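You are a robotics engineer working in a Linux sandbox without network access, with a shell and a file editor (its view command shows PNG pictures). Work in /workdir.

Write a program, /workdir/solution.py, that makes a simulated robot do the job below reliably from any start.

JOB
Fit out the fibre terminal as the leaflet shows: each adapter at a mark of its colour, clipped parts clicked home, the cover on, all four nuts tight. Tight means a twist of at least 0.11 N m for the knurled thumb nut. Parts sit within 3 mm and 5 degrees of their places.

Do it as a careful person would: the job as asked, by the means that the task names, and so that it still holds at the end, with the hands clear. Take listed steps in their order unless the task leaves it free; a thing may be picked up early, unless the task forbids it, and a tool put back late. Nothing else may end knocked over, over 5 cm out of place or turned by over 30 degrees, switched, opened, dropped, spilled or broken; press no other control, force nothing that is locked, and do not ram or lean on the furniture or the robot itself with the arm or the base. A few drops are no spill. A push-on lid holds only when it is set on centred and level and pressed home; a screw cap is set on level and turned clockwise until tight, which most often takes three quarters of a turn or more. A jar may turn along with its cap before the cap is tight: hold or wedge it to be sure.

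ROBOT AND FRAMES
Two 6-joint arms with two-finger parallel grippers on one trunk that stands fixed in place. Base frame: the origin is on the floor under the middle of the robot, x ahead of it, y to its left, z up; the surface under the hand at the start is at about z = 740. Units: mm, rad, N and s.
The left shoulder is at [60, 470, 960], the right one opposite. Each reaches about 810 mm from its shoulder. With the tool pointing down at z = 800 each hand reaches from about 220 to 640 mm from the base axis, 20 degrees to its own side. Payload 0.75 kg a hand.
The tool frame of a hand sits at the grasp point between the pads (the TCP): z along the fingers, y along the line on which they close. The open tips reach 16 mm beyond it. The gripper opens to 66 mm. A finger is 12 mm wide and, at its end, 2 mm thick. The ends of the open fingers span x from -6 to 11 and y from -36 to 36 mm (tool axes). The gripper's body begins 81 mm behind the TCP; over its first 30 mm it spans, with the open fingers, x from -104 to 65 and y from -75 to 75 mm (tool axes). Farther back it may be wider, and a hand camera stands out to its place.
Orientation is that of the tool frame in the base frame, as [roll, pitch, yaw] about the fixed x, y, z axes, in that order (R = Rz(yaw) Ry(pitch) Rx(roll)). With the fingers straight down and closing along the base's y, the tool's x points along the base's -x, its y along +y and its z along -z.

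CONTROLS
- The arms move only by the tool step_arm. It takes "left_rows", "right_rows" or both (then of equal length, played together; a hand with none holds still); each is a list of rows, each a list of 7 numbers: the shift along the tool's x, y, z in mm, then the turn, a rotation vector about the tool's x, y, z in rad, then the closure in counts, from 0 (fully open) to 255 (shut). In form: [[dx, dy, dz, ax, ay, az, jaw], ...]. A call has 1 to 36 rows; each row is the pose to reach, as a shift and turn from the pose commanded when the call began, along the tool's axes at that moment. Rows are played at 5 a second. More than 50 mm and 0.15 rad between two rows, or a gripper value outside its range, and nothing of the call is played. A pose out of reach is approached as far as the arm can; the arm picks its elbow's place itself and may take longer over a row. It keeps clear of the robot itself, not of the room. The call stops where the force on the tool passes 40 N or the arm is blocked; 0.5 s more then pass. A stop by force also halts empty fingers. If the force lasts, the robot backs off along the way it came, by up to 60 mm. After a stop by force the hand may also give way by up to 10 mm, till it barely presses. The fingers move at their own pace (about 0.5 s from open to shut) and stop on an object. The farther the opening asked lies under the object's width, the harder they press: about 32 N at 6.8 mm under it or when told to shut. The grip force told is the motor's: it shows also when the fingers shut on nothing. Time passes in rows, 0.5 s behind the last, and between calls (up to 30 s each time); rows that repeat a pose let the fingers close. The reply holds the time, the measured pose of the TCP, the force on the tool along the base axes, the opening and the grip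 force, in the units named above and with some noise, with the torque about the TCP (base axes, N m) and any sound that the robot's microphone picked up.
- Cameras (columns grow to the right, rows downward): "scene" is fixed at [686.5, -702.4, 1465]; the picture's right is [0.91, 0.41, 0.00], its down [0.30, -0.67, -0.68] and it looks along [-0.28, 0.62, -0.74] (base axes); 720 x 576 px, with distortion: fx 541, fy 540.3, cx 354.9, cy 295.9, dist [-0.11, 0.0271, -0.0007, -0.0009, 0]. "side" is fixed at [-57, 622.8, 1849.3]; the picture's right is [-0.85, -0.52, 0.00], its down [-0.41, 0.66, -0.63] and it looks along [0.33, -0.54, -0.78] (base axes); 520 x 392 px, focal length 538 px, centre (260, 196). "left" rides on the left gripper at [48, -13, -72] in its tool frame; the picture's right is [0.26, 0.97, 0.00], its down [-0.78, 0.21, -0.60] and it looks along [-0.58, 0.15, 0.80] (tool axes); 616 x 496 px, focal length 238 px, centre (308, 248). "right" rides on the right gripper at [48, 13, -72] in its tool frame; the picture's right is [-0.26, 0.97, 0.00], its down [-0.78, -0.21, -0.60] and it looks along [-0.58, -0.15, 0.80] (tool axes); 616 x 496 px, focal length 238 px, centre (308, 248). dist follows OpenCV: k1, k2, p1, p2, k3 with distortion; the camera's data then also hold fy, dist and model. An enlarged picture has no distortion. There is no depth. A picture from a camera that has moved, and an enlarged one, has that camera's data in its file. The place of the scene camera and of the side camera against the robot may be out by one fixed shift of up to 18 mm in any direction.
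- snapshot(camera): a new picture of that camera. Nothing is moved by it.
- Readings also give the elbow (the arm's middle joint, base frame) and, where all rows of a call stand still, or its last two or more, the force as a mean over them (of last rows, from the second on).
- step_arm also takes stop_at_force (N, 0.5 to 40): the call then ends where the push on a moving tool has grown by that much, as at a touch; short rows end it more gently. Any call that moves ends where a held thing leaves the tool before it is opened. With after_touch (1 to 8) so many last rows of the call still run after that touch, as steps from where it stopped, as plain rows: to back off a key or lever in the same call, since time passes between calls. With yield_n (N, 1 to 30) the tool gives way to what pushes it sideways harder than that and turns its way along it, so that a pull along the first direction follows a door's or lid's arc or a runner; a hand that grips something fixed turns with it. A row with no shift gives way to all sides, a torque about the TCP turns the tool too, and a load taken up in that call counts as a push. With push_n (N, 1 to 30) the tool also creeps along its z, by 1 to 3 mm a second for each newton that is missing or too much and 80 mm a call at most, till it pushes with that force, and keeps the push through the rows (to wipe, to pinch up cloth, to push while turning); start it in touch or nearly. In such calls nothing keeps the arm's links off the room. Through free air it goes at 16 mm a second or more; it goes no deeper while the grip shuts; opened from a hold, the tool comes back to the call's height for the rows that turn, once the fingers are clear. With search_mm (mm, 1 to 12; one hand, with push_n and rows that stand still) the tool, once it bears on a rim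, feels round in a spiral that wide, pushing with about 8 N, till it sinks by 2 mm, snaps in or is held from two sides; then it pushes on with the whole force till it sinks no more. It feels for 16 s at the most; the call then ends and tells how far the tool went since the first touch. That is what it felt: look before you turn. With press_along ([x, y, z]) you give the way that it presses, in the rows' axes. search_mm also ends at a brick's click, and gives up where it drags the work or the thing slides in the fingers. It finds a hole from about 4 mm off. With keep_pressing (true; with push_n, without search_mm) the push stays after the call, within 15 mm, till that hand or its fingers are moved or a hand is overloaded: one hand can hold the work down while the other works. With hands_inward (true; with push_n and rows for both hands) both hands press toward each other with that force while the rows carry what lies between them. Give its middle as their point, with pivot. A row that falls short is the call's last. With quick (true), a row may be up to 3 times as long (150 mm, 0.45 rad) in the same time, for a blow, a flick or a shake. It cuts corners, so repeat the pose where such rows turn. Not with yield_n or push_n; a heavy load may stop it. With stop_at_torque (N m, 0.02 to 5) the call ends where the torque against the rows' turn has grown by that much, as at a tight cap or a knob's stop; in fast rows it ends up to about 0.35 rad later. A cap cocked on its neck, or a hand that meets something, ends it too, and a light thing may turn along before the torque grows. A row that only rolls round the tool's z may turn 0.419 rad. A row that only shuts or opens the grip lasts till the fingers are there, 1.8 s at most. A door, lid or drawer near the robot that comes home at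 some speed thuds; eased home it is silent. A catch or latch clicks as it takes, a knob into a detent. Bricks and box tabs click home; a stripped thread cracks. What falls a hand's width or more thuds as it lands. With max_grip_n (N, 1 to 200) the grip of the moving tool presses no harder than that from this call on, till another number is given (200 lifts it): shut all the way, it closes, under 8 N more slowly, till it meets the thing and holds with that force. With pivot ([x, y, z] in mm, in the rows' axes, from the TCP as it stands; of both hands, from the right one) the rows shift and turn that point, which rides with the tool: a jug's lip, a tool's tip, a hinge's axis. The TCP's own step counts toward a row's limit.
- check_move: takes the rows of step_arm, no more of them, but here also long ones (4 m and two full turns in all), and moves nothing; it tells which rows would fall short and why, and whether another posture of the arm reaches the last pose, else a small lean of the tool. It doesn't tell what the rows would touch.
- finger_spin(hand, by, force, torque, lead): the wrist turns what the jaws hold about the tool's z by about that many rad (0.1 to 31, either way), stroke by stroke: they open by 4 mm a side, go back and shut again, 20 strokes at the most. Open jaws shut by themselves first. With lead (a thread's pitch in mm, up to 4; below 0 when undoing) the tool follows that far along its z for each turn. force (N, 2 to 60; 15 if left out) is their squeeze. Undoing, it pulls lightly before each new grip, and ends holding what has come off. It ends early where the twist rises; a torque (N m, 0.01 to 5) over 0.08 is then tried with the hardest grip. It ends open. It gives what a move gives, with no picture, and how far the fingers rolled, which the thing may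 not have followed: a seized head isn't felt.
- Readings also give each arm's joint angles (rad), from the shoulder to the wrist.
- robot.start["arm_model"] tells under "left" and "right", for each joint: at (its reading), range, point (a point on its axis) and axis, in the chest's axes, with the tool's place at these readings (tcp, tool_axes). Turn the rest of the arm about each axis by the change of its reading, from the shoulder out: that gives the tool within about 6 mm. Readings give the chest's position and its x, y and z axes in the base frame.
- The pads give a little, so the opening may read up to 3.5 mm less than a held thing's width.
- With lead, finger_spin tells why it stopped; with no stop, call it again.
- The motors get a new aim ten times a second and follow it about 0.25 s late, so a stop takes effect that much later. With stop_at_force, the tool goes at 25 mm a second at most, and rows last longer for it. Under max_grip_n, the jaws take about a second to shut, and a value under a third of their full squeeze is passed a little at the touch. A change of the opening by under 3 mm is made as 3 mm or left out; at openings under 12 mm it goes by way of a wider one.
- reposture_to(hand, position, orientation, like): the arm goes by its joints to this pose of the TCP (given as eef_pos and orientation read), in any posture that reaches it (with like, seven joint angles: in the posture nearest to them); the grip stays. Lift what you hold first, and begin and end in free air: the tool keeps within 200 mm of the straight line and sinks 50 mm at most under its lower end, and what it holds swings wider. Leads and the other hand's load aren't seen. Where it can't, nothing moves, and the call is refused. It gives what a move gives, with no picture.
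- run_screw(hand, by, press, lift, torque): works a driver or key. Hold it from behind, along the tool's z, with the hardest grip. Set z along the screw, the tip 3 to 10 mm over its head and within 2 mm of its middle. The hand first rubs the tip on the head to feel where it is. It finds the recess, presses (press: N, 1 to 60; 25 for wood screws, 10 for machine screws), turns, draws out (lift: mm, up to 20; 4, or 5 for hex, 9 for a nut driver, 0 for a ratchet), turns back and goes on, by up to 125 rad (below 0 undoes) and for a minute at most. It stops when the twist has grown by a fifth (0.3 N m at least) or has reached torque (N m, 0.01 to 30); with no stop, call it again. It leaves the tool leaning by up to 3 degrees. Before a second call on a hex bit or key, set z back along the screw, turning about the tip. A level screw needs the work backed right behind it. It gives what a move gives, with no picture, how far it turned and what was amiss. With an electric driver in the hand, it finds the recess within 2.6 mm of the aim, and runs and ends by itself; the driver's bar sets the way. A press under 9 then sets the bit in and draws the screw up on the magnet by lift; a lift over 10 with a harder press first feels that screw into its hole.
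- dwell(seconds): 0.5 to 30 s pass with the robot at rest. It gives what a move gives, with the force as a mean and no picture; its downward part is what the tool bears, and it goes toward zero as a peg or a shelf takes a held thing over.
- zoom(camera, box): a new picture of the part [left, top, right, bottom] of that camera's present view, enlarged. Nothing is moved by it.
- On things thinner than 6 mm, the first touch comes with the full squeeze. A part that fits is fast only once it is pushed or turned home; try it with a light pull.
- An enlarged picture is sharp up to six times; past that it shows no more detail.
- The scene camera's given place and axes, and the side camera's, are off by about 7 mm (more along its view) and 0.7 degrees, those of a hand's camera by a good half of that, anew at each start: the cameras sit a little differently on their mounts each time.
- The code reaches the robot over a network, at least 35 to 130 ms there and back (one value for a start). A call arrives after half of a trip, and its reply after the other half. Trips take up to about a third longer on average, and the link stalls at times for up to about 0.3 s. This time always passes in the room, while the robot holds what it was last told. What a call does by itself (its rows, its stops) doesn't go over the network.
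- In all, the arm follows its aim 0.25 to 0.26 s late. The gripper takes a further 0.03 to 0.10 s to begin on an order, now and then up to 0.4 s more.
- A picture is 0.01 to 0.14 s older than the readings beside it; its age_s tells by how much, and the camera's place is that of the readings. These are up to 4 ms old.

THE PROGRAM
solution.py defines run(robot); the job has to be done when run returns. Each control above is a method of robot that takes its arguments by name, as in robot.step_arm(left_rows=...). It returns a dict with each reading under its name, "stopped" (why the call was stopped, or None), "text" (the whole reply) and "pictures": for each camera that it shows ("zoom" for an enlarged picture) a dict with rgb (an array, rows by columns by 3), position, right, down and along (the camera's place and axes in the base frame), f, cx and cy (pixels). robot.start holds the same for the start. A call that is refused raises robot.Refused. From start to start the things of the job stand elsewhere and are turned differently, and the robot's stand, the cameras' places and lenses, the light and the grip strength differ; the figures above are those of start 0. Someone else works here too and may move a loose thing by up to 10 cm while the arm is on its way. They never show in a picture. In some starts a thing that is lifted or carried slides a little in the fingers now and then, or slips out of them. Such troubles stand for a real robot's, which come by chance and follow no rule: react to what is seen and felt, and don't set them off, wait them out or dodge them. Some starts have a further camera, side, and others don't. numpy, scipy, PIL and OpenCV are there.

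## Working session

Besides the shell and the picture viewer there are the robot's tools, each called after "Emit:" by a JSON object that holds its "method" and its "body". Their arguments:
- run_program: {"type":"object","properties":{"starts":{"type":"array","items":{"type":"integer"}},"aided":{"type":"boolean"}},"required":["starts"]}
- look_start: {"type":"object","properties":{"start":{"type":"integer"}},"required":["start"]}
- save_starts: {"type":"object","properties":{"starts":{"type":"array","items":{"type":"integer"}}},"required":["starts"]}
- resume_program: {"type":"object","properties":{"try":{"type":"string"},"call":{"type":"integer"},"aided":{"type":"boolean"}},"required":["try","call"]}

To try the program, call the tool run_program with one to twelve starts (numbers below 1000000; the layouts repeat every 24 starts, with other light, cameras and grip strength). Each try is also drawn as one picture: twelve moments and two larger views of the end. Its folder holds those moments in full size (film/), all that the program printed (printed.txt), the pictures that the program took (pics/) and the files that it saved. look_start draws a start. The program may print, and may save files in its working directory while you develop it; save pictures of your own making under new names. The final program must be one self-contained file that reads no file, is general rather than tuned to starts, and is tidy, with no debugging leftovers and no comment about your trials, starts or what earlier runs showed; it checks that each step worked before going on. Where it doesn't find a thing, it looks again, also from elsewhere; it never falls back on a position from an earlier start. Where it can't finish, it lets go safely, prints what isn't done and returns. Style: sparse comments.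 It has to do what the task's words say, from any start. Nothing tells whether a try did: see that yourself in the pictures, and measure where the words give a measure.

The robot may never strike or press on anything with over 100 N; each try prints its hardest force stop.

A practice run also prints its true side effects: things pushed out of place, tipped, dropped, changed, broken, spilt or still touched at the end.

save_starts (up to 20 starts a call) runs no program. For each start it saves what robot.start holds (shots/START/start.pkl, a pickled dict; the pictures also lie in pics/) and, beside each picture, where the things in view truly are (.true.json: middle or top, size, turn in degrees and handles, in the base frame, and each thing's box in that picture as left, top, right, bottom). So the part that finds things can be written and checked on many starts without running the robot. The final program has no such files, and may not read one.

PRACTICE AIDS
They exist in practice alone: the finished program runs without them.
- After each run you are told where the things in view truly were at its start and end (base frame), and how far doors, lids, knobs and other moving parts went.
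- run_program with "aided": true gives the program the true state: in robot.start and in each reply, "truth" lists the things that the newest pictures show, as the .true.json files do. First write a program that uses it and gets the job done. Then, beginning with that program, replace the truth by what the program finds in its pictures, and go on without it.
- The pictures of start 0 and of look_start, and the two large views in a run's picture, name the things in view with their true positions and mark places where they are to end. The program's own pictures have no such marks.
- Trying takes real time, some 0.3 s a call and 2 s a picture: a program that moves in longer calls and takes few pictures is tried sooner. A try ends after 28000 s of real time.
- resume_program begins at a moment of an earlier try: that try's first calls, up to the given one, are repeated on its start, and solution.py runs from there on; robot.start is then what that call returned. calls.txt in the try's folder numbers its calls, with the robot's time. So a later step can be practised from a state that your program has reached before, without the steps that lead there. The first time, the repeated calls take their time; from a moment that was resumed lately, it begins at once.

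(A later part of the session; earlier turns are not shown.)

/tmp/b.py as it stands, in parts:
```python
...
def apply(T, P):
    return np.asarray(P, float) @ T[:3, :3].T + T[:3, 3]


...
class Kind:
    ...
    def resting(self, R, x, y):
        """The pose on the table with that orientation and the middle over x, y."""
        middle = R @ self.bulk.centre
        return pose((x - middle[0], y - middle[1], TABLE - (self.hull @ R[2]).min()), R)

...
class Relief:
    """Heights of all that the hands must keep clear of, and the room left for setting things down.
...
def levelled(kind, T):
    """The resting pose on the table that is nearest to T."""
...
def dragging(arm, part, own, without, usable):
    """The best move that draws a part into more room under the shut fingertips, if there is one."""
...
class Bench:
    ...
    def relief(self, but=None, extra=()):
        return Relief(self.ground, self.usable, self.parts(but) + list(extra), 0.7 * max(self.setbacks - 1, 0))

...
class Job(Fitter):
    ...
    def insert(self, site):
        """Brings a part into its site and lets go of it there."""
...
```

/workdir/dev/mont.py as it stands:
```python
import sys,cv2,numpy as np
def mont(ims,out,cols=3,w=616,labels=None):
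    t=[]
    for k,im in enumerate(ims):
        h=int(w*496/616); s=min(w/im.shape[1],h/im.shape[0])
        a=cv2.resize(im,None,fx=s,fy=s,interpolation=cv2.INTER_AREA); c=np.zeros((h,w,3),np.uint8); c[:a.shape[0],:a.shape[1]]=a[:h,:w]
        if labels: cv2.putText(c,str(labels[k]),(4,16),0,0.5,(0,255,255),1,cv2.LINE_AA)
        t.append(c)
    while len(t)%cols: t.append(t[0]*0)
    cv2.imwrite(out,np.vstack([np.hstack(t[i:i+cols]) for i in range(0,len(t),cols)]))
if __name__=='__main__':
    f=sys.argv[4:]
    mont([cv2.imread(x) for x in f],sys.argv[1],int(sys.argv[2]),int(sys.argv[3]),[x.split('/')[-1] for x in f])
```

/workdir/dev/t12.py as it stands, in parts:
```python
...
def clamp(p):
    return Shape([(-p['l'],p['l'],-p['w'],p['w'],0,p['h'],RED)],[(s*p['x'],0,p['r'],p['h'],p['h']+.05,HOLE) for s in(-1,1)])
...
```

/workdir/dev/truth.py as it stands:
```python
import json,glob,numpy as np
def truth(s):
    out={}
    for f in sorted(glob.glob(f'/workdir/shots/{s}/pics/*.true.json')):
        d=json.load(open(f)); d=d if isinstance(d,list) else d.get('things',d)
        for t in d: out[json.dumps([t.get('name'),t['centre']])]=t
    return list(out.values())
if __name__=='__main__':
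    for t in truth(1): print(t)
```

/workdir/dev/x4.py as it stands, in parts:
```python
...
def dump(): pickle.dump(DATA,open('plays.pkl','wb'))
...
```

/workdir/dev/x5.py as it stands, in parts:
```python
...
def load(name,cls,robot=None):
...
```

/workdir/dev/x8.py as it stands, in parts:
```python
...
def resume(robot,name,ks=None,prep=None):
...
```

```bash
cd /workdir; ls runs | tail -15; d=$(ls -d runs/040*13*); echo $d; ls $d | head -40; grep -n "INJECTED" -A40 $d/printed.txt | grep -n "clamp" | head; awk '/=== site 11/,0' $d/printed.txt | head -60 | cut -c1-200; cat dev/lib.py
```

```text
038_start19
038_start24
038_start25
038_start37
039_start0
040_start0
040_start12
040_start13
040_start15
040_start26
040_start27
040_start28
040_start31
040_start32
040_start43
runs/040_start13
calls.txt
dbg
film
film.png
pics
printed.txt
s00.pkl
s01.pkl
s02.pkl
s03.pkl
s04.pkl
s05.pkl
s06.pkl
s07.pkl
s08.pkl
s09.pkl
s10.pkl
s11.pkl
solution.py
85:394:INJECTED drop clamp row 22 of 26 [409.8, 70.0, 809.0] in shell [-64.14  63.33  69.17]
89:398-found clamp 0.91 [431.23  70.89 743.83] [ 0. -0.  1.]
90:399-Trying again: the clamp cannot be taken as it lies
92:401-found clamp 0.91 [430.33  72.45 743.83] [-0. -0.  1.]
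93:402-Trying again: the clamp cannot be taken as it lies
95:404-  second look clamp 0.89 1.00 [430.09  71.96 743.83]
96:405-found clamp 0.96 [431.    70.69 743.83] [-0.  0.  1.]
97:406-Trying again: the clamp cannot be taken as it lies
100:409-  second look clamp 0.89 1.00 [431.58  70.77 743.83]
101:410-found clamp 0.96 [431.14  70.85 743.83] [-0.  0.  1.]
=== site 11 clamp call 475 t 1000.40 real 1072.47 cpu 115.11 rss 288
   dry [ 0.14  2.04 -4.88  0.02  0.09 -0.3 ]
   dry [-1.01  0.89  5.55 -0.04 -0.14  0.18]
   dry [ 0.57  0.87  0.83 -0.04  0.12  0.07]
  down [-0.06  0.33  2.49]
  down [ 0.23 -0.35 -1.29]
pick clamp left miss [-0.26 -0.33  1.29] z 0.51 change [1.98 0.56 0.  ]
  opening 12.90 13.70
INJECTED drop clamp row 22 of 26 [409.8, 70.0, 809.0] in shell [-64.14  63.33  69.17]
Trying again: the arm was stopped on its way
  at call 486
  let go 26.00 26.10 [41.46 31.43 31.43 31.42 31.42]
found clamp 0.91 [431.23  70.89 743.83] [ 0. -0.  1.]
Trying again: the clamp cannot be taken as it lies
  at call 491
found clamp 0.91 [430.33  72.45 743.83] [-0. -0.  1.]
Trying again: the clamp cannot be taken as it lies
  at call 493
  second look clamp 0.89 1.00 [430.09  71.96 743.83]
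found clamp 0.96 [431.    70.69 743.83] [-0.  0.  1.]
Trying again: the clamp cannot be taken as it lies
  at call 500
first 0.90 761
  second look clamp 0.89 1.00 [431.58  70.77 743.83]
found clamp 0.96 [431.14  70.85 743.83] [-0.  0.  1.]
Trying again: the clamp cannot be taken as it lies
  at call 506
  second look clamp 0.89 1.00 [431.01  70.86 743.83]
found clamp 0.96 [430.85  70.79 743.83] [-0.  0.  1.]
Trying again: the clamp cannot be taken as it lies
  at call 509
  second look clamp 0.90 1.00 [431.15  70.93 743.83]
found clamp 0.97 [430.94  70.82 743.83] [-0.  0.  1.]
Trying again: the clamp cannot be taken as it lies
  at call 516
found clamp 0.90 [431.14  70.95 743.83] [-0. -0.  1.]
Trying again: the clamp cannot be taken as it lies
  at call 518
first 0.08 406
first 0.10 357
first 0.89 761
  second look clamp 0.87 1.00 [431.63  70.43 743.83]
found clamp 0.96 [430.93  71.   743.83] [-0.  0.  1.]
Trying again: the clamp cannot be taken as it lies
  at call 524
found clamp 0.90 [431.13  70.87 743.83] [-0. -0.  1.]
Trying again: the clamp cannot be taken as it lies
  at call 526
  second look clamp 0.87 1.00 [431.1   71.05 743.83]
found clamp 0.96 [430.9   70.99 743.83] [0. 0. 1.]
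Trying again: the clamp cannot be taken as it lies
  at call 529
found clamp 0.91 [431.15  70.99 743.83] [-0. -0.  1.]
Trying again: the clamp cannot be taken as it lies
  at call 531
Stopped: the clamp cannot be taken as it lies
Not done: clamp, nut, nut, deck, holder, holder, cover, nut, nut
END real 1179.36


import glob,sys,pickle,json
for _f in sorted(glob.glob('/workdir/src/*.py')):
    exec(compile(open(_f).read(),_f,'exec'),globals())
np.set_printoptions(suppress=True,linewidth=200,precision=2)
from mont import mont
def campose(p):
    u,_,v=np.linalg.svd(np.c_[p['right'],p['down'],p['along']])
    return pose(p['position'],u@v)
def draw(view,edges,T,met=None,scale=1,img=None):
    if img is None: img=cv2.resize(view.rgb[:,:,::-1],None,fx=scale,fy=scale,interpolation=cv2.INTER_CUBIC).copy()
    uv=view.project(apply(T,edges.P))
    for k,p in enumerate(uv):
        c=(0,255,255) if met is None else ((0,255,0) if met[k]>0.25 else (0,0,255))
        cv2.circle(img,tuple(((p+0.5)*scale*16-8).astype(int)),12,c,-1,cv2.LINE_AA,4)
    return img
import os
_n=[0]
def SAY(*a): print(*[('%.2f'%x if isinstance(x,(float,np.floating)) else x) for x in a],flush=True)
def LOG(view,fit,tag):
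    _n[0]+=1
    try:
        img=(255*(view.rgb[:,:,::-1]/255.)**0.7).astype(np.uint8).copy()
        if hasattr(fit,'edges'): draw(view,fit.edges[0],fit.T,fit.met,img=img)
        cv2.putText(img,'%d %s %.2f/%d'%(_n[0],tag,fit.support,fit.count),(4,22),0,0.8,(0,255,255),2)
        os.makedirs('dbg',exist_ok=True); cv2.imwrite('dbg/%03d.jpg'%_n[0],img)
    except Exception as e: print('LOG',e)
def DEV(f,*a):
    try: f(*a)
    except Trouble as e: SAY('  dev trouble',e)
def MARK_STEP(b,site): pass
_LOG=LOG
def LOG(view,fit,tag):
    if not fit: return
    _LOG(view,fit,tag)
    try:
        d=dict(tag=tag,n=_n[0],f=view.f,c=view.c,tool=view.tool,camera=view.camera,opening=view.opening,world=view.camera@fit.T if not hasattr(fit,'world') else fit.world,support=fit.support,png=cv2.imencode('.jpg',view.rgb,[1,96])[1],blind=np.packbits(view.blind))
        pickle.dump(d,open('dbg/%03d.pkl'%_n[0],'wb'))
    except Exception as e: print('LOG',e)
```

```bash
cd /workdir; cat > dev/t57.py <<'E'
from x5 import *
b=load('/workdir/runs/040_start13/s11.pkl',Job)
p=[p for p in b.loose if p.kind is clamp][0]
import glob
# find dbg with the clamp's pose
for f in sorted(glob.glob('/workdir/runs/040_start13/dbg/*.pkl'))[::-1]:
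    d=pickle.load(open(f,'rb'))
    if 'clamp' in d['tag']: break
print(f,d['tag'],d['world'])
p.T=levelled(clamp,d['world'])
print(inv(b.W)@p.T)
own, without = Relief(b.ground, b.usable, [p]), b.relief(p)
for arm in b.arms:
    t=time.time(); m=dragging(arm,p,own,without,b.usable)
    print(arm.name,time.time()-t, m and (m.cost, apply(inv(b.W),m.grip.tools[:3,3]), apply(inv(b.W),m.release[:3,3]), np.degrees(m.grip.tilt)))
pickle.dump(p.T,open('/tmp/clampT.pkl','wb'))
E
cd dev; python3 t57.py; sed -n 484,493p ../runs/040_start13/calls.txt | cut -c1-150
```

```text
/workdir/runs/040_start13/dbg/074.pkl second 0.87 clamp [[ -0.42  -0.91   0.01 430.87]
 [  0.91  -0.42   0.01  70.97]
 [ -0.     0.01   1.   741.22]
 [  0.     0.     0.     1.  ]]
[[ -0.98   0.18  -0.01 -59.31]
 [ -0.18  -0.98   0.    83.86]
 [ -0.01   0.     1.     0.16]
 [  0.     0.     0.     1.  ]]
right 0.07927703857421875 (np.float64(6.845760532682008), array([-53.6 ,  85.48,  26.06]), array([-29.44,  99.62,  26.19]), np.float64(-29.999999999999996))
left 0.16025638580322266 (np.float64(1.1601923658705833), array([-58.64,  87.1 ,  24.06]), array([-62.46, 114.84,  23.98]), np.float64(0.0))
484 1017.1 s step_arm
485 1022.4 s step_arm
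486 1023.8 s step_arm
487 1024.7 s reposture_to
488 1026.7 s step_arm
489 1028.1 s step_arm
490 1031.8 s step_arm
491 1031.9 s zoom
492 1035.8 s step_arm
493 1036.0 s zoom
```

```bash
cd /workdir; cat > solution.py <<'E'
import sys; sys.path.insert(0,'/workdir/dev')
from x8 import *
def prep(b):
    p=[p for p in b.loose if p.kind is clamp][0]
    p.T=pickle.load(open('/tmp/clampT.pkl','rb')) if 0 else clamp.resting(rot(Z*np.arctan2(.91,-.42)),430.9,71.0)
    b.hand=b.arms[1]
    for a in b.arms: a.aim_known=False
def run(robot): resume(robot,'/workdir/runs/040_start13/s11.pkl',[11],prep)
E
```

```text
(no output)
```

Emit:
{"method": "resume_program", "body": {"try": "040_start13", "call": 491}}

```text
start 13: the program ran to its end; ended at 1108 s after 41 calls; force stops 0; side effects: none; picture: runs/041_start13/film.png
truly, at the start (base frame, mm): terminal shell middle [410.0, -20.0, 764.0], turned -90.0 degrees; cable clamp middle [570.0, 225.0, 744.0], turned -5.0 degrees; splice deck middle [417.0, 167.0, 745.0], turned -89.0 degrees; clear terminal cover middle [456.0, -275.0, 757.0], turned -4.0 degrees; blue adapter middle [348.0, 184.0, 745.0], turned -70.0 degrees; blue adapter middle [281.0, -85.0, 745.0], turned -30.0 degrees; green adapter middle [305.0, 117.0, 745.0], turned -60.0 degrees; green adapter middle [251.0, -247.0, 745.0], turned -79.0 degrees; blue adapter middle [241.0, -152.0, 745.0], turned -78.0 degrees; green adapter middle [252.0, -2.0, 745.0], turned -78.0 degrees; cable grommet middle [230.0, -59.0, 746.0], turned -44.0 degrees; cable grommet middle [369.0, -169.0, 746.0], turned 143.0 degrees; fibre spool middle [380.0, 275.0, 748.0], turned -95.0 degrees; fibre spool middle [362.0, 349.0, 748.0], turned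 14.0 degrees; splitter module middle [251.0, 276.0, 746.0], turned 21.0 degrees; knurled thumb nut middle [595.0, 30.0, 747.0], turned 34.0 degrees
truly, at the end (base frame, mm): terminal shell middle [368.0, -7.0, 764.0], turned -75.0 degrees; cable clamp middle [390.0, 59.0, 756.0], turned -75.0 degrees; splice deck middle [417.0, 167.0, 745.0], turned -89.0 degrees; clear terminal cover middle [497.0, -315.0, 757.0], turned -5.0 degrees; blue adapter middle [296.0, 19.0, 758.0], turned -74.0 degrees; blue adapter middle [289.0, 47.0, 757.0], turned 105.0 degrees; green adapter middle [303.0, -9.0, 757.0], turned -75.0 degrees; green adapter middle [326.0, -93.0, 757.0], turned 105.0 degrees; blue adapter middle [318.0, -65.0, 757.0], turned 105.0 degrees; green adapter middle [311.0, -37.0, 757.0], turned -75.0 degrees; cable grommet middle [422.0, 51.0, 754.0], turned -74.0 degrees; cable grommet middle [414.0, 80.0, 754.0], turned -74.0 degrees; fibre spool middle [341.0, 58.0, 753.0], turned 40.0 degrees; fibre spool middle [352.0, 16.0, 753.0], turned -62.0 degrees; splitter module middle [352.0, -59.0, 752.0], turned -75.0 degrees; knurled thumb nut middle [595.0, 30.0, 747.0], turned 34.0 degrees
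 488
found clamp 0.91 [443.83  66.26 743.83] [0. 0. 1.]
   dry [-0.23  0.2  -0.9  -0.06  0.05 -0.04]
  down [-0.25  0.28  0.61]
  down [-0.25  0.28  0.61]
pick clamp left miss [ 0.36 -0.1  -0.61] z -0.54 change [-1.87  0.04 -0.  ]
  opening 12.90 13.70
  shell 0.80 1064 [-2.59 -0.28  0.42 -0.2  -0.61  0.  ]
  held 0.95 0.95 [ 0.85 -0.3  -0.24 -1.87  0.62  0.05] [ 0.82 -0.38 -0.33 -2.58  0.75  0.08]
   dry [-0.51 -0.8  -0.54 -0.06  0.08 -0.14]
   dry [-0.8  -0.29  1.18 -0.16 -0.12  0.08]
   dry [-0.99 -0.03  1.25 -0.19 -0.23  0.01]
   dry [ 0.36 -0.25 -0.8  -0.09  0.   -0.04]
  tap [ 0.74 -0.64  9.53] entry 14 [-2.   4.   1.1] []
   F 4 [ 0.44 -0.48  2.86] [-2.9  6.   3.7] []
   F 4 [ 0.03 -0.29  0.64] [-4.6  6.9 10.9] []
   F 4 [ 0.12 -0.34  0.65] [-3.   5.5 12.8] []
   F 8 [ 0.3  -0.51  0.31] [-3.6  5.2 15.3] []
  let go 23.90 23.80 [-6.59 -1.3   2.65  7.62  9.53]
  shell 0.85 830 [ 0.21  0.29  0.18 -0.35  0.08  0.12]
  seat 0.99 [-0.32 -0.41  2.34  0.08 -0.36 -0.07]
END real 734.23
```

```bash
cd /workdir; grep -v '^$' runs/041_start13/printed.txt | head -40 | cut -c1-200
```

```text
=== site 11 clamp call 475 t 0 real 678.67 cpu 1.23 rss 100
   dry [-1.7  -1.07  1.88  0.14  0.01  0.32]
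   dry [ 0.76  0.74 -2.66 -0.11 -0.15 -0.15]
  down [0.83 0.67 2.17]
  down [1.53 0.12 1.13]
pick clamp left miss [ 0.44  1.42 -0.09] z 0.34 change [-1.14  0.71  0.  ]
shove [28.  0.  0.] [ 0.21 -0.03 -0.12] [-1.7  2.4 11. ]
shoved [17.44 -6.49 -0.18] [-15.9  11.7  11.2]
Trying again: the clamp cannot be taken as it lies
  at call 488
found clamp 0.91 [443.83  66.26 743.83] [0. 0. 1.]
   dry [-0.23  0.2  -0.9  -0.06  0.05 -0.04]
  down [-0.25  0.28  0.61]
  down [-0.25  0.28  0.61]
pick clamp left miss [ 0.36 -0.1  -0.61] z -0.54 change [-1.87  0.04 -0.  ]
  opening 12.90 13.70
  shell 0.80 1064 [-2.59 -0.28  0.42 -0.2  -0.61  0.  ]
  held 0.95 0.95 [ 0.85 -0.3  -0.24 -1.87  0.62  0.05] [ 0.82 -0.38 -0.33 -2.58  0.75  0.08]
   dry [-0.51 -0.8  -0.54 -0.06  0.08 -0.14]
   dry [-0.8  -0.29  1.18 -0.16 -0.12  0.08]
   dry [-0.99 -0.03  1.25 -0.19 -0.23  0.01]
   dry [ 0.36 -0.25 -0.8  -0.09  0.   -0.04]
  tap [ 0.74 -0.64  9.53] entry 14 [-2.   4.   1.1] []
   F 4 [ 0.44 -0.48  2.86] [-2.9  6.   3.7] []
   F 4 [ 0.03 -0.29  0.64] [-4.6  6.9 10.9] []
   F 4 [ 0.12 -0.34  0.65] [-3.   5.5 12.8] []
   F 8 [ 0.3  -0.51  0.31] [-3.6  5.2 15.3] []
  let go 23.90 23.80 [-6.59 -1.3   2.65  7.62  9.53]
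  shell 0.85 830 [ 0.21  0.29  0.18 -0.35  0.08  0.12]
  seat 0.99 [-0.32 -0.41  2.34  0.08 -0.36 -0.07]
END real 734.23
```

```bash
cd /workdir; cp -r src bak/src_ctx12a; cat > solution.py <<'E'
import sys; sys.path.insert(0,'/workdir/dev')
from x8 import full as run
E
```

```text
(no output)
```

Emit:
{"method": "run_program", "body": {"starts": [29,30,33,34,35,36,38,39,40,41,42,49]}}

```text
start 29: the program ran to its end; ended at 2432 s after 1341 calls; force stops 0; side effects: none; picture: runs/042_start29/film.png
truly, at the start (base frame, mm): terminal shell middle [410.0, -120.0, 764.0], turned -90.0 degrees; cable clamp middle [582.0, 135.0, 744.0], turned -89.0 degrees; splice deck middle [371.0, 122.0, 745.0], turned -154.0 degrees; clear terminal cover middle [400.0, -346.0, 757.0], turned -1.0 degrees; blue adapter middle [253.0, 67.0, 745.0], turned 2.0 degrees; blue adapter middle [231.0, -161.0, 745.0], turned -107.0 degrees; green adapter middle [266.0, -28.0, 745.0], turned -130.0 degrees; green adapter middle [239.0, -264.0, 745.0], turned 94.0 degrees; blue adapter middle [255.0, -213.0, 745.0], turned -84.0 degrees; green adapter middle [303.0, -151.0, 745.0], turned 123.0 degrees; cable grommet middle [270.0, -100.0, 746.0], turned 37.0 degrees; cable grommet middle [313.0, -206.0, 746.0], turned -105.0 degrees; fibre spool middle [279.0, 243.0, 748.0], turned -73.0 degrees; fibre spool middle [480.0, 210.0, 748.0], turned 53.0 degrees; splitter module middle [364.0, 42.0, 746.0], turned 177.0 degrees; knurled thumb nut middle [528.0, 42.0, 747.0], turned -124.0 degrees
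truly, at the end (base frame, mm): terminal shell middle [399.0, -164.0, 764.0], turned -83.0 degrees; cable clamp middle [430.0, -103.0, 756.0], turned -84.0 degrees; splice deck middle [424.0, -205.0, 761.0], turned 96.0 degrees; clear terminal cover middle [399.0, -164.0, 779.0], turned 96.0 degrees; blue adapter middle [341.0, -214.0, 757.0], turned -83.0 degrees; blue adapter middle [331.0, -128.0, 757.0], turned -83.0 degrees; green adapter middle [337.0, -185.0, 757.0], turned 97.0 degrees; green adapter middle [344.0, -243.0, 757.0], turned -84.0 degrees; blue adapter middle [328.0, -99.0, 757.0], turned 97.0 degrees; green adapter middle [334.0, -156.0, 757.0], turned 96.0 degrees; cable grommet middle [456.0, -85.0, 754.0], turned 95.0 degrees; cable grommet middle [460.0, -114.0, 754.0], turned 95.0 degrees; fibre spool middle [386.0, -139.0, 753.0], turned -46.0 degrees; fibre spool middle [381.0, -95.0, 753.0], turned 52.0 degrees; splitter module middle [375.0, -213.0, 752.0], turned 96.0 degrees; knurled thumb nut middle [411.0, -274.0, 788.0], turned -51.0 degrees
 0.93 [-0.71 -0.46  1.59] in tool [-0.03 -0.49 22.24]
spin 37.27 [-1.12 -0.41 -1.08] F [-6.  -3.1 11.3] twist 0.21 16.60
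  nut 0.91 [-0.27 -0.01  1.07] in tool [-1.22 -0.24 22.8 ]
   dry [ 2.02 -0.68  2.3  -0.09 -0.06  0.19]
   dry [ 0.38  0.71  0.58 -0.28 -0.09  0.03]
   wind 37.47 -0.05 16.90 [ 0.26 -0.25 -0.31] [ 0.9 -0.5 14.9]
   wind 37.66 0.10 16.90 [ 0.24 -0.31 -0.38] [-2.6 -2.5 14.5]
   wind 37.86 0.09 16.90 [ 0.39 -0.46 -0.56] [-5.1 -2.8 15. ]
   wind 38.06 0.08 16.90 [ 0.17 -0.48 -0.5 ] [-4.1 -3.8 15.2]
   wind 38.25 0.09 16.90 [-0.01 -0.41 -0.6 ] [-5.3 -3.8 15.5]
   wind 38.45 0.20 16.90 [-0.06 -0.43 -0.54] [-5.6 -4.8 15.5]
   wind 38.65 0.29 16.90 [-0.11 -0.32 -0.48] [-3.7 -4.  15.1]
   wind 38.84 0.30 16.90 [-0.08 -0.26 -0.75] [-3.9 -4.9 15.4]
   wind 39.05 0.18 17.60 [-0.12 -0.25 -1.89] [ 0.  -3.1 14. ]
  shell 0.56 1224 [ 0.62 -0.51  0.13 -0.27 -0.3   0.4 ]
  seat 0.96 [-0.61 -0.96  1.62  0.52  0.51 -0.13]
The terminal is fitted out.
END real 2588.33 cpu 164.27 rss 281

start 30: the program ran to its end; ended at 1280 s after 603 calls; force stops 0; side effects: none; picture: runs/042_start30/film.png
truly, at the start (base frame, mm): terminal shell middle [437.0, -79.0, 764.0], turned -92.0 degrees; cable clamp middle [576.0, 167.0, 744.0], turned -110.0 degrees; splice deck middle [338.0, 246.0, 745.0], turned -58.0 degrees; clear terminal cover middle [464.0, -336.0, 757.0], turned 179.0 degrees; blue adapter middle [367.0, 95.0, 745.0], turned -155.0 degrees; blue adapter middle [297.0, -86.0, 745.0], turned -116.0 degrees; green adapter middle [330.0, 152.0, 745.0], turned 109.0 degrees; green adapter middle [308.0, -201.0, 745.0], turned -66.0 degrees; blue adapter middle [379.0, -231.0, 745.0], turned 158.0 degrees; green adapter middle [316.0, 51.0, 745.0], turned 157.0 degrees; cable grommet middle [330.0, -22.0, 746.0], turned -138.0 degrees; cable grommet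 middle [282.0, -263.0, 746.0], turned 42.0 degrees; fibre spool middle [592.0, 290.0, 748.0], turned -56.0 degrees; fibre spool middle [430.0, 110.0, 748.0], turned 51.0 degrees; splitter module middle [432.0, 241.0, 746.0], turned 44.0 degrees; knurled thumb nut middle [561.0, 3.0, 747.0], turned 4.0 degrees
truly, at the end (base frame, mm): terminal shell middle [437.0, -149.0, 764.0], turned -25.0 degrees; cable clamp middle [576.0, 167.0, 744.0], turned -110.0 degrees; splice deck middle [338.0, 246.0, 745.0], turned -58.0 degrees; clear terminal cover middle [464.0, -336.0, 757.0], turned 179.0 degrees; blue adapter middle [450.0, -225.0, 757.0], turned 156.0 degrees; blue adapter middle [371.0, -189.0, 757.0], turned -24.0 degrees; green adapter middle [477.0, -237.0, 757.0], turned -24.0 degrees; green adapter middle [398.0, -201.0, 757.0], turned 155.0 degrees; blue adapter middle [345.0, -177.0, 757.0], turned 156.0 degrees; green adapter middle [424.0, -213.0, 757.0], turned -25.0 degrees; cable grommet middle [318.0, -54.0, 746.0], turned -127.0 degrees; cable grommet middle [400.0, -59.0, 754.0], turned 154.0 degrees; fibre spool middle [410.0, -148.0, 753.0], turned -6.0 degrees; fibre spool middle [370.0, -129.0, 753.0], turned 126.0 degrees; splitter module middle [467.0, -195.0, 752.0], turned 156.0 degrees; knurled thumb nut middle [561.0, 3.0, 747.0], turned 4.0 degrees
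rry grommet 1 -38.00 [ 332. -292.]
   dry [-1.03 -1.84 -0.57  0.46 -0.57  0.05]
   dry [-0.94  0.38  0.74  0.2  -0.74  0.13]
   dry [-0.83  0.82  0.04  0.08 -0.6  -0.01]
  down [-0.01  2.18 12.86]
  down [ 0.65  3.44 13.16]
Trying again: the fingers did not get round the grommet
  at call 583
carry grommet 1 -38.00 [332. -40.]
   dry [-2.65 -1.86  0.5   0.34 -0.8   0.22]
   dry [-1.62  0.41 -0.47  0.18 -0.79 -0.24]
   dry [-0.12  0.76  0.24  0.28 -0.67 -0.03]
  down [ 0.39  2.13 13.02]
  down [ 1.16  3.23 13.58]
Trying again: the fingers did not get round the grommet
  at call 592
carry grommet 1 30.00 [ 320. -268.]
   dry [ 2.38  0.47  0.29 -0.22  0.48  0.08]
   dry [-0.13  0.4   0.67 -0.3   0.41 -0.04]
  down [-1.74  7.12 10.64]
  down [-1.81  7.71 10.54]
Trying again: the fingers did not get round the grommet
  at call 601
Stopped: the fingers did not get round the grommet
Not done: grommet, clamp, nut, nut, deck, holder, holder, cover, nut, nut
END real 1261.92 cpu 117.85 rss 267

start 33: the program ran to its end; ended at 2155 s after 1179 calls; force stops 0; side effects: none; picture: runs/042_start33/film.png
truly, at the start (base frame, mm): terminal shell middle [445.0, -156.0, 764.0], turned -97.0 degrees; cable clamp middle [573.0, 10.0, 744.0], turned -111.0 degrees; splice deck middle [391.0, 125.0, 745.0], turned 60.0 degrees; clear terminal cover middle [502.0, -425.0, 757.0], turned -1.0 degrees; blue adapter middle [288.0, -45.0, 745.0], turned -85.0 degrees; blue adapter middle [314.0, -199.0, 745.0], turned -118.0 degrees; green adapter middle [265.0, -176.0, 745.0], turned 78.0 degrees; green adapter middle [408.0, -318.0, 745.0], turned -154.0 degrees; blue adapter middle [339.0, -322.0, 745.0], turned -16.0 degrees; green adapter middle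 [314.0, -254.0, 745.0], turned -167.0 degrees; cable grommet middle [637.0, -287.0, 746.0], turned -174.0 degrees; cable grommet middle [284.0, -304.0, 746.0], turned 161.0 degrees; fibre spool middle [316.0, 25.0, 748.0], turned 166.0 degrees; fibre spool middle [293.0, 138.0, 748.0], turned 13.0 degrees; splitter module middle [489.0, 37.0, 747.0], turned -125.0 degrees; knurled thumb nut middle [567.0, -168.0, 747.0], turned -112.0 degrees
truly, at the end (base frame, mm): terminal shell middle [404.0, -195.0, 764.0], turned -81.0 degrees; cable clamp middle [432.0, -133.0, 756.0], turned 99.0 degrees; splice deck middle [430.0, -235.0, 761.0], turned -82.0 degrees; clear terminal cover middle [404.0, -194.0, 779.0], turned 99.0 degrees; blue adapter middle [348.0, -247.0, 757.0], turned 99.0 degrees; blue adapter middle [330.0, -133.0, 757.0], turned -81.0 degrees; green adapter middle [343.0, -219.0, 757.0], turned -81.0 degrees; green adapter middle [352.0, -276.0, 757.0], turned 99.0 degrees; blue adapter middle [334.0, -161.0, 757.0], turned 99.0 degrees; green adapter middle [339.0, -190.0, 757.0], turned -81.0 degrees; cable grommet middle [463.0, -143.0, 754.0], turned -81.0 degrees; cable grommet middle [458.0, -113.0, 754.0], turned -82.0 degrees; fibre spool middle [383.0, -127.0, 753.0], turned -66.0 degrees; fibre spool middle [390.0, -171.0, 753.0], turned 23.0 degrees; splitter module middle [382.0, -245.0, 752.0], turned 99.0 degrees; knurled thumb nut middle [428.0, -107.0, 767.0], turned 133.0 degrees
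0.55 23.64]
spin 34.46 [ 0.54 -0.89 -1.18] F [ 1.9  0.5 11.3] twist 0.13 16.80
  nut 0.91 [0.51 0.29 1.39] in tool [ 1.18 -1.08 23.61]
spin 37.29 [ 2.93  0.54 -0.69] F [4.6 1.  8.6] twist 0.19 16.80
  nut 0.95 [-2.8  -1.13  1.99] in tool [ 0.84  1.72 23.23]
   dry [-2.18  1.63  0.85  0.02 -0.33  0.23]
   dry [ 0.52  2.33  0.14 -0.27  0.05 -0.04]
   dry [ 0.51  1.63  0.89 -0.35  0.06 -0.01]
   wind 37.47 -0.06 17.60 [ 0.27 -0.69 -0.61] [-6.5 -4.1 18.1]
   wind 37.66 0.09 17.60 [ 0.24 -0.95 -0.63] [-8.3 -3.7 16.7]
   wind 37.87 -0.04 17.60 [-0.22 -0.88 -0.67] [-6.9 -2.7 17.1]
   wind 38.06 0.15 17.60 [-0.38 -0.92 -0.79] [-1.7 -1.5 20.6]
   wind 38.25 0.19 17.60 [-0.53 -1.05 -1.07] [-0.5 -0.9 18.4]
   wind 38.46 0.23 17.90 [-0.51 -1.11 -1.11] [ 0.  -1.1 16.9]
   wind 38.66 0.10 17.90 [-0.48 -1.14 -2.45] [-1.6 -1.1 12.6]
  shell 0.48 1465 [-0.45  1.52  0.62 -0.32 -0.01 -1.27]
  seat 0.97 [-0.07 -1.3   1.7   0.04 -0.26 -0.04]
The terminal is fitted out.
END real 2377.10 cpu 151.16 rss 274

start 34: the program ran to its end; ended at 2239 s after 1208 calls; force stops 0; side effects: none; picture: runs/042_start34/film.png
truly, at the start (base frame, mm): terminal shell middle [410.0, -120.0, 764.0], turned -90.0 degrees; cable clamp middle [279.0, 157.0, 744.0], turned 139.0 degrees; splice deck middle [476.0, 242.0, 745.0], turned 144.0 degrees; clear terminal cover middle [375.0, -361.0, 757.0], turned -8.0 degrees; blue adapter middle [282.0, 33.0, 745.0], turned 39.0 degrees; blue adapter middle [235.0, -104.0, 745.0], turned -11.0 degrees; green adapter middle [255.0, 97.0, 745.0], turned 102.0 degrees; green adapter middle [261.0, -218.0, 745.0], turned -171.0 degrees; blue adapter middle [287.0, -153.0, 745.0], turned 63.0 degrees; green adapter middle [309.0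, -17.0, 745.0], turned 175.0 degrees; cable grommet middle [300.0, -473.0, 746.0], turned 26.0 degrees; cable grommet middle [558.0, -298.0, 746.0], turned -7.0 degrees; fibre spool middle [561.0, 93.0, 748.0], turned -35.0 degrees; fibre spool middle [326.0, 233.0, 748.0], turned 95.0 degrees; splitter module middle [396.0, 137.0, 746.0], turned -3.0 degrees; knurled thumb nut middle [529.0, -26.0, 747.0], turned 49.0 degrees
truly, at the end (base frame, mm): terminal shell middle [385.0, -158.0, 764.0], turned -90.0 degrees; cable clamp middle [423.0, -101.0, 756.0], turned -89.0 degrees; splice deck middle [405.0, -202.0, 761.0], turned -90.0 degrees; clear terminal cover middle [385.0, -157.0, 779.0], turned 90.0 degrees; blue adapter middle [321.0, -114.0, 757.0], turned 90.0 degrees; blue adapter middle [321.0, -201.0, 757.0], turned -90.0 degrees; green adapter middle [321.0, -230.0, 757.0], turned 90.0 degrees; green adapter middle [321.0, -143.0, 757.0], turned -90.0 degrees; blue adapter middle [321.0, -85.0, 757.0], turned 90.0 degrees; green adapter middle [321.0, -172.0, 757.0], turned -90.0 degrees; cable grommet middle [451.0, -116.0, 754.0], turned 89.0 degrees; cable grommet middle [451.0, -86.0, 754.0], turned 89.0 degrees; fibre spool middle [375.0, -88.0, 753.0], turned -105.0 degrees; fibre spool middle [375.0, -132.0, 753.0], turned 94.0 degrees; splitter module middle [356.0, -204.0, 752.0], turned 90.0 degrees; knurled thumb nut middle [384.0, -47.0, 788.0], turned 42.0 degrees
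] F [ 2.8  0.7 10.5] twist 0.10 16.80
  nut 0.90 [-0.1  -0.09  1.85] in tool [ 0.36 -0.42 22.17]
spin 34.22 [ 0.17 -0.12 -0.97] F [ 2.2  1.5 11.1] twist 0.15 16.50
  nut 0.90 [-0.77 -0.16  1.97] in tool [ 1.47 -0.27 22.55]
spin 37.29 [ 2.35  0.71 -0.33] F [-3.  -2.8  8. ] twist 0.11 16.80
  nut 0.90 [-0.8  -0.78  2.15] in tool [-0.17  0.39 22.72]
   dry [ 0.94 -0.09  1.04 -0.25  0.05  0.22]
   wind 37.48 -0.00 16.80 [ 0.19 -0.02 -0.19] [-4.5 -4.8 16.7]
   wind 37.68 0.02 16.80 [ 0.19  0.06 -0.34] [-2.4 -3.1 16.8]
   wind 37.87 0.12 16.80 [ 0.17  0.11 -0.36] [-1.5 -1.3 14.4]
   wind 38.07 0.10 16.80 [ 0.44  0.06 -0.45] [-1.7 -2.7 16.4]
   wind 38.27 0.24 16.80 [ 0.57  0.02 -0.54] [-0.9 -2.3 15.6]
   wind 38.47 0.30 16.80 [ 0.45  0.1  -0.77] [ 0.8 -0.6 13.2]
   wind 38.67 0.19 17.70 [ 0.51 -0.18 -1.88] [ 1.4 -0.9 12.9]
  shell 0.59 1417 [-0.13  0.27  1.02 -0.26  0.02 -1.16]
  seat 0.95 [ 0.35 -0.99  1.4   0.11 -0.23  0.1 ]
The terminal is fitted out.
END real 2422.11 cpu 158.35 rss 272

start 35: the program ran to its end; ended at 2383 s after 1287 calls; force stops 0; side effects: none; picture: runs/042_start35/film.png
truly, at the start (base frame, mm): terminal shell middle [410.0, -120.0, 764.0], turned -90.0 degrees; cable clamp middle [422.0, 243.0, 744.0], turned -120.0 degrees; splice deck middle [610.0, 172.0, 745.0], turned -57.0 degrees; clear terminal cover middle [466.0, -374.0, 757.0], turned 153.0 degrees; blue adapter middle [339.0, 102.0, 745.0], turned 120.0 degrees; blue adapter middle [286.0, -113.0, 745.0], turned 164.0 degrees; green adapter middle [258.0, 93.0, 745.0], turned -150.0 degrees; green adapter middle [283.0, -268.0, 745.0], turned 50.0 degrees; blue adapter middle [249.0, -223.0, 745.0], turned -95.0 degrees; green adapter middle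 [230.0, 18.0, 745.0], turned 147.0 degrees; cable grommet middle [260.0, -383.0, 746.0], turned -169.0 degrees; cable grommet middle [300.0, -391.0, 746.0], turned -83.0 degrees; fibre spool middle [485.0, 199.0, 748.0], turned 89.0 degrees; fibre spool middle [424.0, 162.0, 748.0], turned -96.0 degrees; splitter module middle [285.0, -31.0, 746.0], turned 52.0 degrees; knurled thumb nut middle [365.0, 54.0, 747.0], turned -32.0 degrees
truly, at the end (base frame, mm): terminal shell middle [422.0, -154.0, 764.0], turned -34.0 degrees; cable clamp middle [397.0, -91.0, 756.0], turned -34.0 degrees; splice deck middle [470.0, -162.0, 761.0], turned 146.0 degrees; clear terminal cover middle [422.0, -154.0, 779.0], turned 146.0 degrees; blue adapter middle [423.0, -231.0, 757.0], turned -34.0 degrees; blue adapter middle [327.0, -166.0, 757.0], turned -34.0 degrees; green adapter middle [447.0, -247.0, 757.0], turned 146.0 degrees; green adapter middle [375.0, -199.0, 757.0], turned 146.0 degrees; blue adapter middle [351.0, -182.0, 757.0], turned -34.0 degrees; green adapter middle [398.0, -215.0, 757.0], turned 146.0 degrees; cable grommet middle [399.0, -59.0, 754.0], turned -35.0 degrees; cable grommet middle [424.0, -76.0, 754.0], turned -35.0 degrees; fibre spool middle [395.0, -148.0, 753.0], turned 124.0 degrees; fibre spool middle [358.0, -123.0, 753.0], turned -28.0 degrees; splitter module middle [444.0, -204.0, 752.0], turned -34.0 degrees; knurled thumb nut middle [514.0, -216.0, 788.0], turned -175.0 degrees
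in tool [-2.02  0.63 24.9 ]
   dry [ 0.4   0.16  0.5   0.18 -0.14  0.25]
spin 37.29 [-0.29 -0.21 -0.55] F [-9.  -5.1  8.3] twist 0.12 16.80
  nut 0.90 [ 0.27 -0.75  2.16] in tool [ 0.17 -0.28 20.68]
   dry [ 1.51 -0.28  0.44 -0.25 -0.09  0.02]
   dry [ 0.81  1.49  1.48 -0.5  -0.1   0.14]
   dry [-0.44 -0.16 -1.24 -0.31 -0.07  0.08]
   wind 37.47 0.00 17.20 [ 0.29 -0.05  0.32] [-1.2 -1.2 14. ]
   wind 37.67 0.03 17.00 [ 0.24 -0.07  0.14] [-3.4 -2.7 14.3]
   wind 37.87 0.05 17.00 [ 0.16  0.03 -0.05] [-3.  -2.1 16.1]
   wind 38.07 0.03 17.00 [ 0.1   0.21 -0.24] [ 2.4  0.8 14.9]
   wind 38.27 0.07 17.00 [-0.01  0.31 -0.24] [-1.3 -2.8 16.2]
   wind 38.46 0.17 17.00 [-0.03  0.44 -0.12] [-7.  -4.3 15.7]
   wind 38.66 0.18 17.00 [-0.04  0.47 -0.16] [ 1.4 -0.1 16.7]
   wind 38.86 0.24 17.80 [ 0.72  0.67 -1.04] [-2.6 -3.1 13.1]
  shell 0.48 950 [-0.57  1.14  0.12 -0.17 -0.05 -0.37]
  seat 0.91 [-0.11 -0.05  1.97  0.47  0.64 -0.13]
The terminal is fitted out.
END real 2534.60 cpu 157.40 rss 292

start 36: the program ran to its end; ended at 1271 s after 594 calls; force stops 12, the hardest at 40 N; side effects: none; picture: runs/042_start36/film.png
truly, at the start (base frame, mm): terminal shell middle [456.0, -166.0, 764.0], turned -91.0 degrees; cable clamp middle [393.0, 12.0, 744.0], turned 97.0 degrees; splice deck middle [464.0, 124.0, 745.0], turned 121.0 degrees; clear terminal cover middle [545.0, -408.0, 757.0], turned -2.0 degrees; blue adapter middle [289.0, -88.0, 745.0], turned -72.0 degrees; blue adapter middle [273.0, -194.0, 745.0], turned -93.0 degrees; green adapter middle [348.0, -105.0, 745.0], turned 72.0 degrees; green adapter middle [385.0, -332.0, 745.0], turned 37.0 degrees; blue adapter middle [304.0, -248.0, 745.0], turned 139.0 degrees; green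 adapter middle [289.0, -141.0, 745.0], turned 9.0 degrees; cable grommet middle [583.0, -295.0, 746.0], turned 135.0 degrees; cable grommet middle [379.0, -428.0, 746.0], turned -147.0 degrees; fibre spool middle [373.0, 176.0, 748.0], turned 153.0 degrees; fibre spool middle [303.0, 119.0, 748.0], turned -174.0 degrees; splitter module middle [482.0, 4.0, 746.0], turned -67.0 degrees; knurled thumb nut middle [632.0, -146.0, 747.0], turned -92.0 degrees
truly, at the end (base frame, mm): terminal shell middle [438.0, -206.0, 764.0], turned -97.0 degrees; cable clamp middle [393.0, 12.0, 744.0], turned 97.0 degrees; splice deck middle [464.0, 124.0, 745.0], turned 121.0 degrees; clear terminal cover middle [545.0, -408.0, 757.0], turned -2.0 degrees; blue adapter middle [369.0, -241.0, 756.0], turned 83.0 degrees; blue adapter middle [380.0, -154.0, 757.0], turned -97.0 degrees; green adapter middle [377.0, -183.0, 756.0], turned 83.0 degrees; green adapter middle [373.0, -212.0, 756.0], turned -97.0 degrees; blue adapter middle [384.0, -126.0, 757.0], turned -97.0 degrees; green adapter middle [366.0, -269.0, 756.0], turned -97.0 degrees; cable grommet middle [541.0, -285.0, 746.0], turned 58.0 degrees; cable grommet middle [513.0, -143.0, 754.0], turned 82.0 degrees; fibre spool middle [431.0, -179.0, 753.0], turned 145.0 degrees; fibre spool middle [437.0, -135.0, 753.0], turned 178.0 degrees; splitter module middle [403.0, -248.0, 752.0], turned -98.0 degrees; knurled thumb nut middle [632.0, -146.0, 747.0], turned -92.0 degrees
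ight hand): the force on the tool passed its limit at 40 N (the readings are from after the stop); the commanded pose is now the measured one']
Trying again: the arm was stopped on its way
  at call 582
first 0.28 678
first 0.87 783
first 0.87 779
carry grommet 1 30.00 [ 308. -136.]
  [587 step_arm] ['stopped in row 16 (right hand): the force on the tool passed its limit at 40 N (the readings are from after the stop); the commanded pose is now the measured one']
Trying again: the arm was stopped on its way
  at call 587
first 0.21 667
first 0.88 804
first 0.88 787
carry grommet 1 30.00 [ 320. -208.]
  [592 step_arm] ['stopped in row 15 (right hand): the force on the tool passed its limit at 40 N (the readings are from after the stop); the commanded pose is now the measured one']
Trying again: the arm was stopped on its way
  at call 592
Stopped: the arm was stopped on its way
Not done: grommet, clamp, nut, nut, deck, holder, holder, cover, nut, nut
END real 1276.93 cpu 152.57 rss 288

start 38: the program ran to its end; ended at 6180 s after 2872 calls; force stops 0; side effects: none; picture: runs/042_start38/film.png
truly, at the start (base frame, mm): terminal shell middle [376.0, -145.0, 764.0], turned -87.0 degrees; cable clamp middle [419.0, 194.0, 744.0], turned -145.0 degrees; splice deck middle [419.0, 64.0, 745.0], turned 44.0 degrees; clear terminal cover middle [441.0, -375.0, 757.0], turned 1.0 degrees; blue adapter middle [327.0, 69.0, 745.0], turned 121.0 degrees; blue adapter middle [270.0, -152.0, 745.0], turned -95.0 degrees; green adapter middle [321.0, 15.0, 745.0], turned -46.0 degrees; green adapter middle [237.0, -313.0, 745.0], turned 19.0 degrees; blue adapter middle [261.0, -239.0, 745.0], turned 60.0 degrees; green adapter middle [244.0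, -86.0, 745.0], turned 103.0 degrees; cable grommet middle [538.0, -259.0, 746.0], turned -141.0 degrees; cable grommet middle [242.0, -439.0, 746.0], turned -104.0 degrees; fibre spool middle [497.0, 227.0, 748.0], turned 115.0 degrees; fibre spool middle [340.0, 207.0, 748.0], turned 0.0 degrees; splitter module middle [513.0, 80.0, 746.0], turned -63.0 degrees; knurled thumb nut middle [484.0, -65.0, 747.0], turned 78.0 degrees
truly, at the end (base frame, mm): terminal shell middle [362.0, -161.0, 764.0], turned -85.0 degrees; cable clamp middle [394.0, -100.0, 756.0], turned -85.0 degrees; splice deck middle [386.0, -203.0, 761.0], turned -85.0 degrees; clear terminal cover middle [363.0, -161.0, 779.0], turned 95.0 degrees; blue adapter middle [303.0, -210.0, 757.0], turned 95.0 degrees; blue adapter middle [292.0, -94.0, 757.0], turned -85.0 degrees; green adapter middle [298.0, -152.0, 757.0], turned -85.0 degrees; green adapter middle [306.0, -239.0, 757.0], turned -84.0 degrees; blue adapter middle [295.0, -123.0, 757.0], turned 95.0 degrees; green adapter middle [301.0, -181.0, 757.0], turned 95.0 degrees; cable grommet middle [422.0, -83.0, 754.0], turned -86.0 degrees; cable grommet middle [424.0, -113.0, 754.0], turned -86.0 degrees; fibre spool middle [350.0, -136.0, 753.0], turned 23.0 degrees; fibre spool middle [346.0, -92.0, 753.0], turned -15.0 degrees; splitter module middle [337.0, -209.0, 752.0], turned 95.0 degrees; knurled thumb nut middle [392.0, -75.0, 767.0], turned 20.0 degrees
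False 0.00 0.00 0.00
  second look nut 0.52 0.44 [ 630.9  -547.1   746.88]
  second look nut 0.67 0.61 [ 386.16 -507.01  749.13]
  second look nut 0.50 0.41 [ 557.79 -501.74  746.88]
  second look nut 0.47 0.53 [ 567.48 -501.68  749.13]
  second look nut 0.83 0.74 [353.42 -29.48 746.88]
  tumbled nut 0.60 [ 343.18 -180.43  825.66] [ 0.13  0.99 -0.03] True 0.00 36.49 0.00
  tumbled nut 0.39 [ 346.61 -181.6   786.84] [ 0.09  0.88 -0.48] True 0.00 -16.66 0.17
  tumbled nut 0.91 [279.43 -82.15 777.5 ] [ 0.18  0.97 -0.13] True 0.00 -13.03 0.11
  second look nut 0.47 0.41 [ 609.01 -502.86  749.13]
  second look nut 0.54 0.48 [ 402.14 -267.91  749.13]
  second look nut 0.61 0.39 [557.42 471.97 749.13]
  second look nut 0.52 0.36 [585.07 446.31 749.13]
found nut 0.63 [ 386.41 -507.18  749.13] [-0.  1.  0.]
carry nut 1 35.00 [ 320. -340.]
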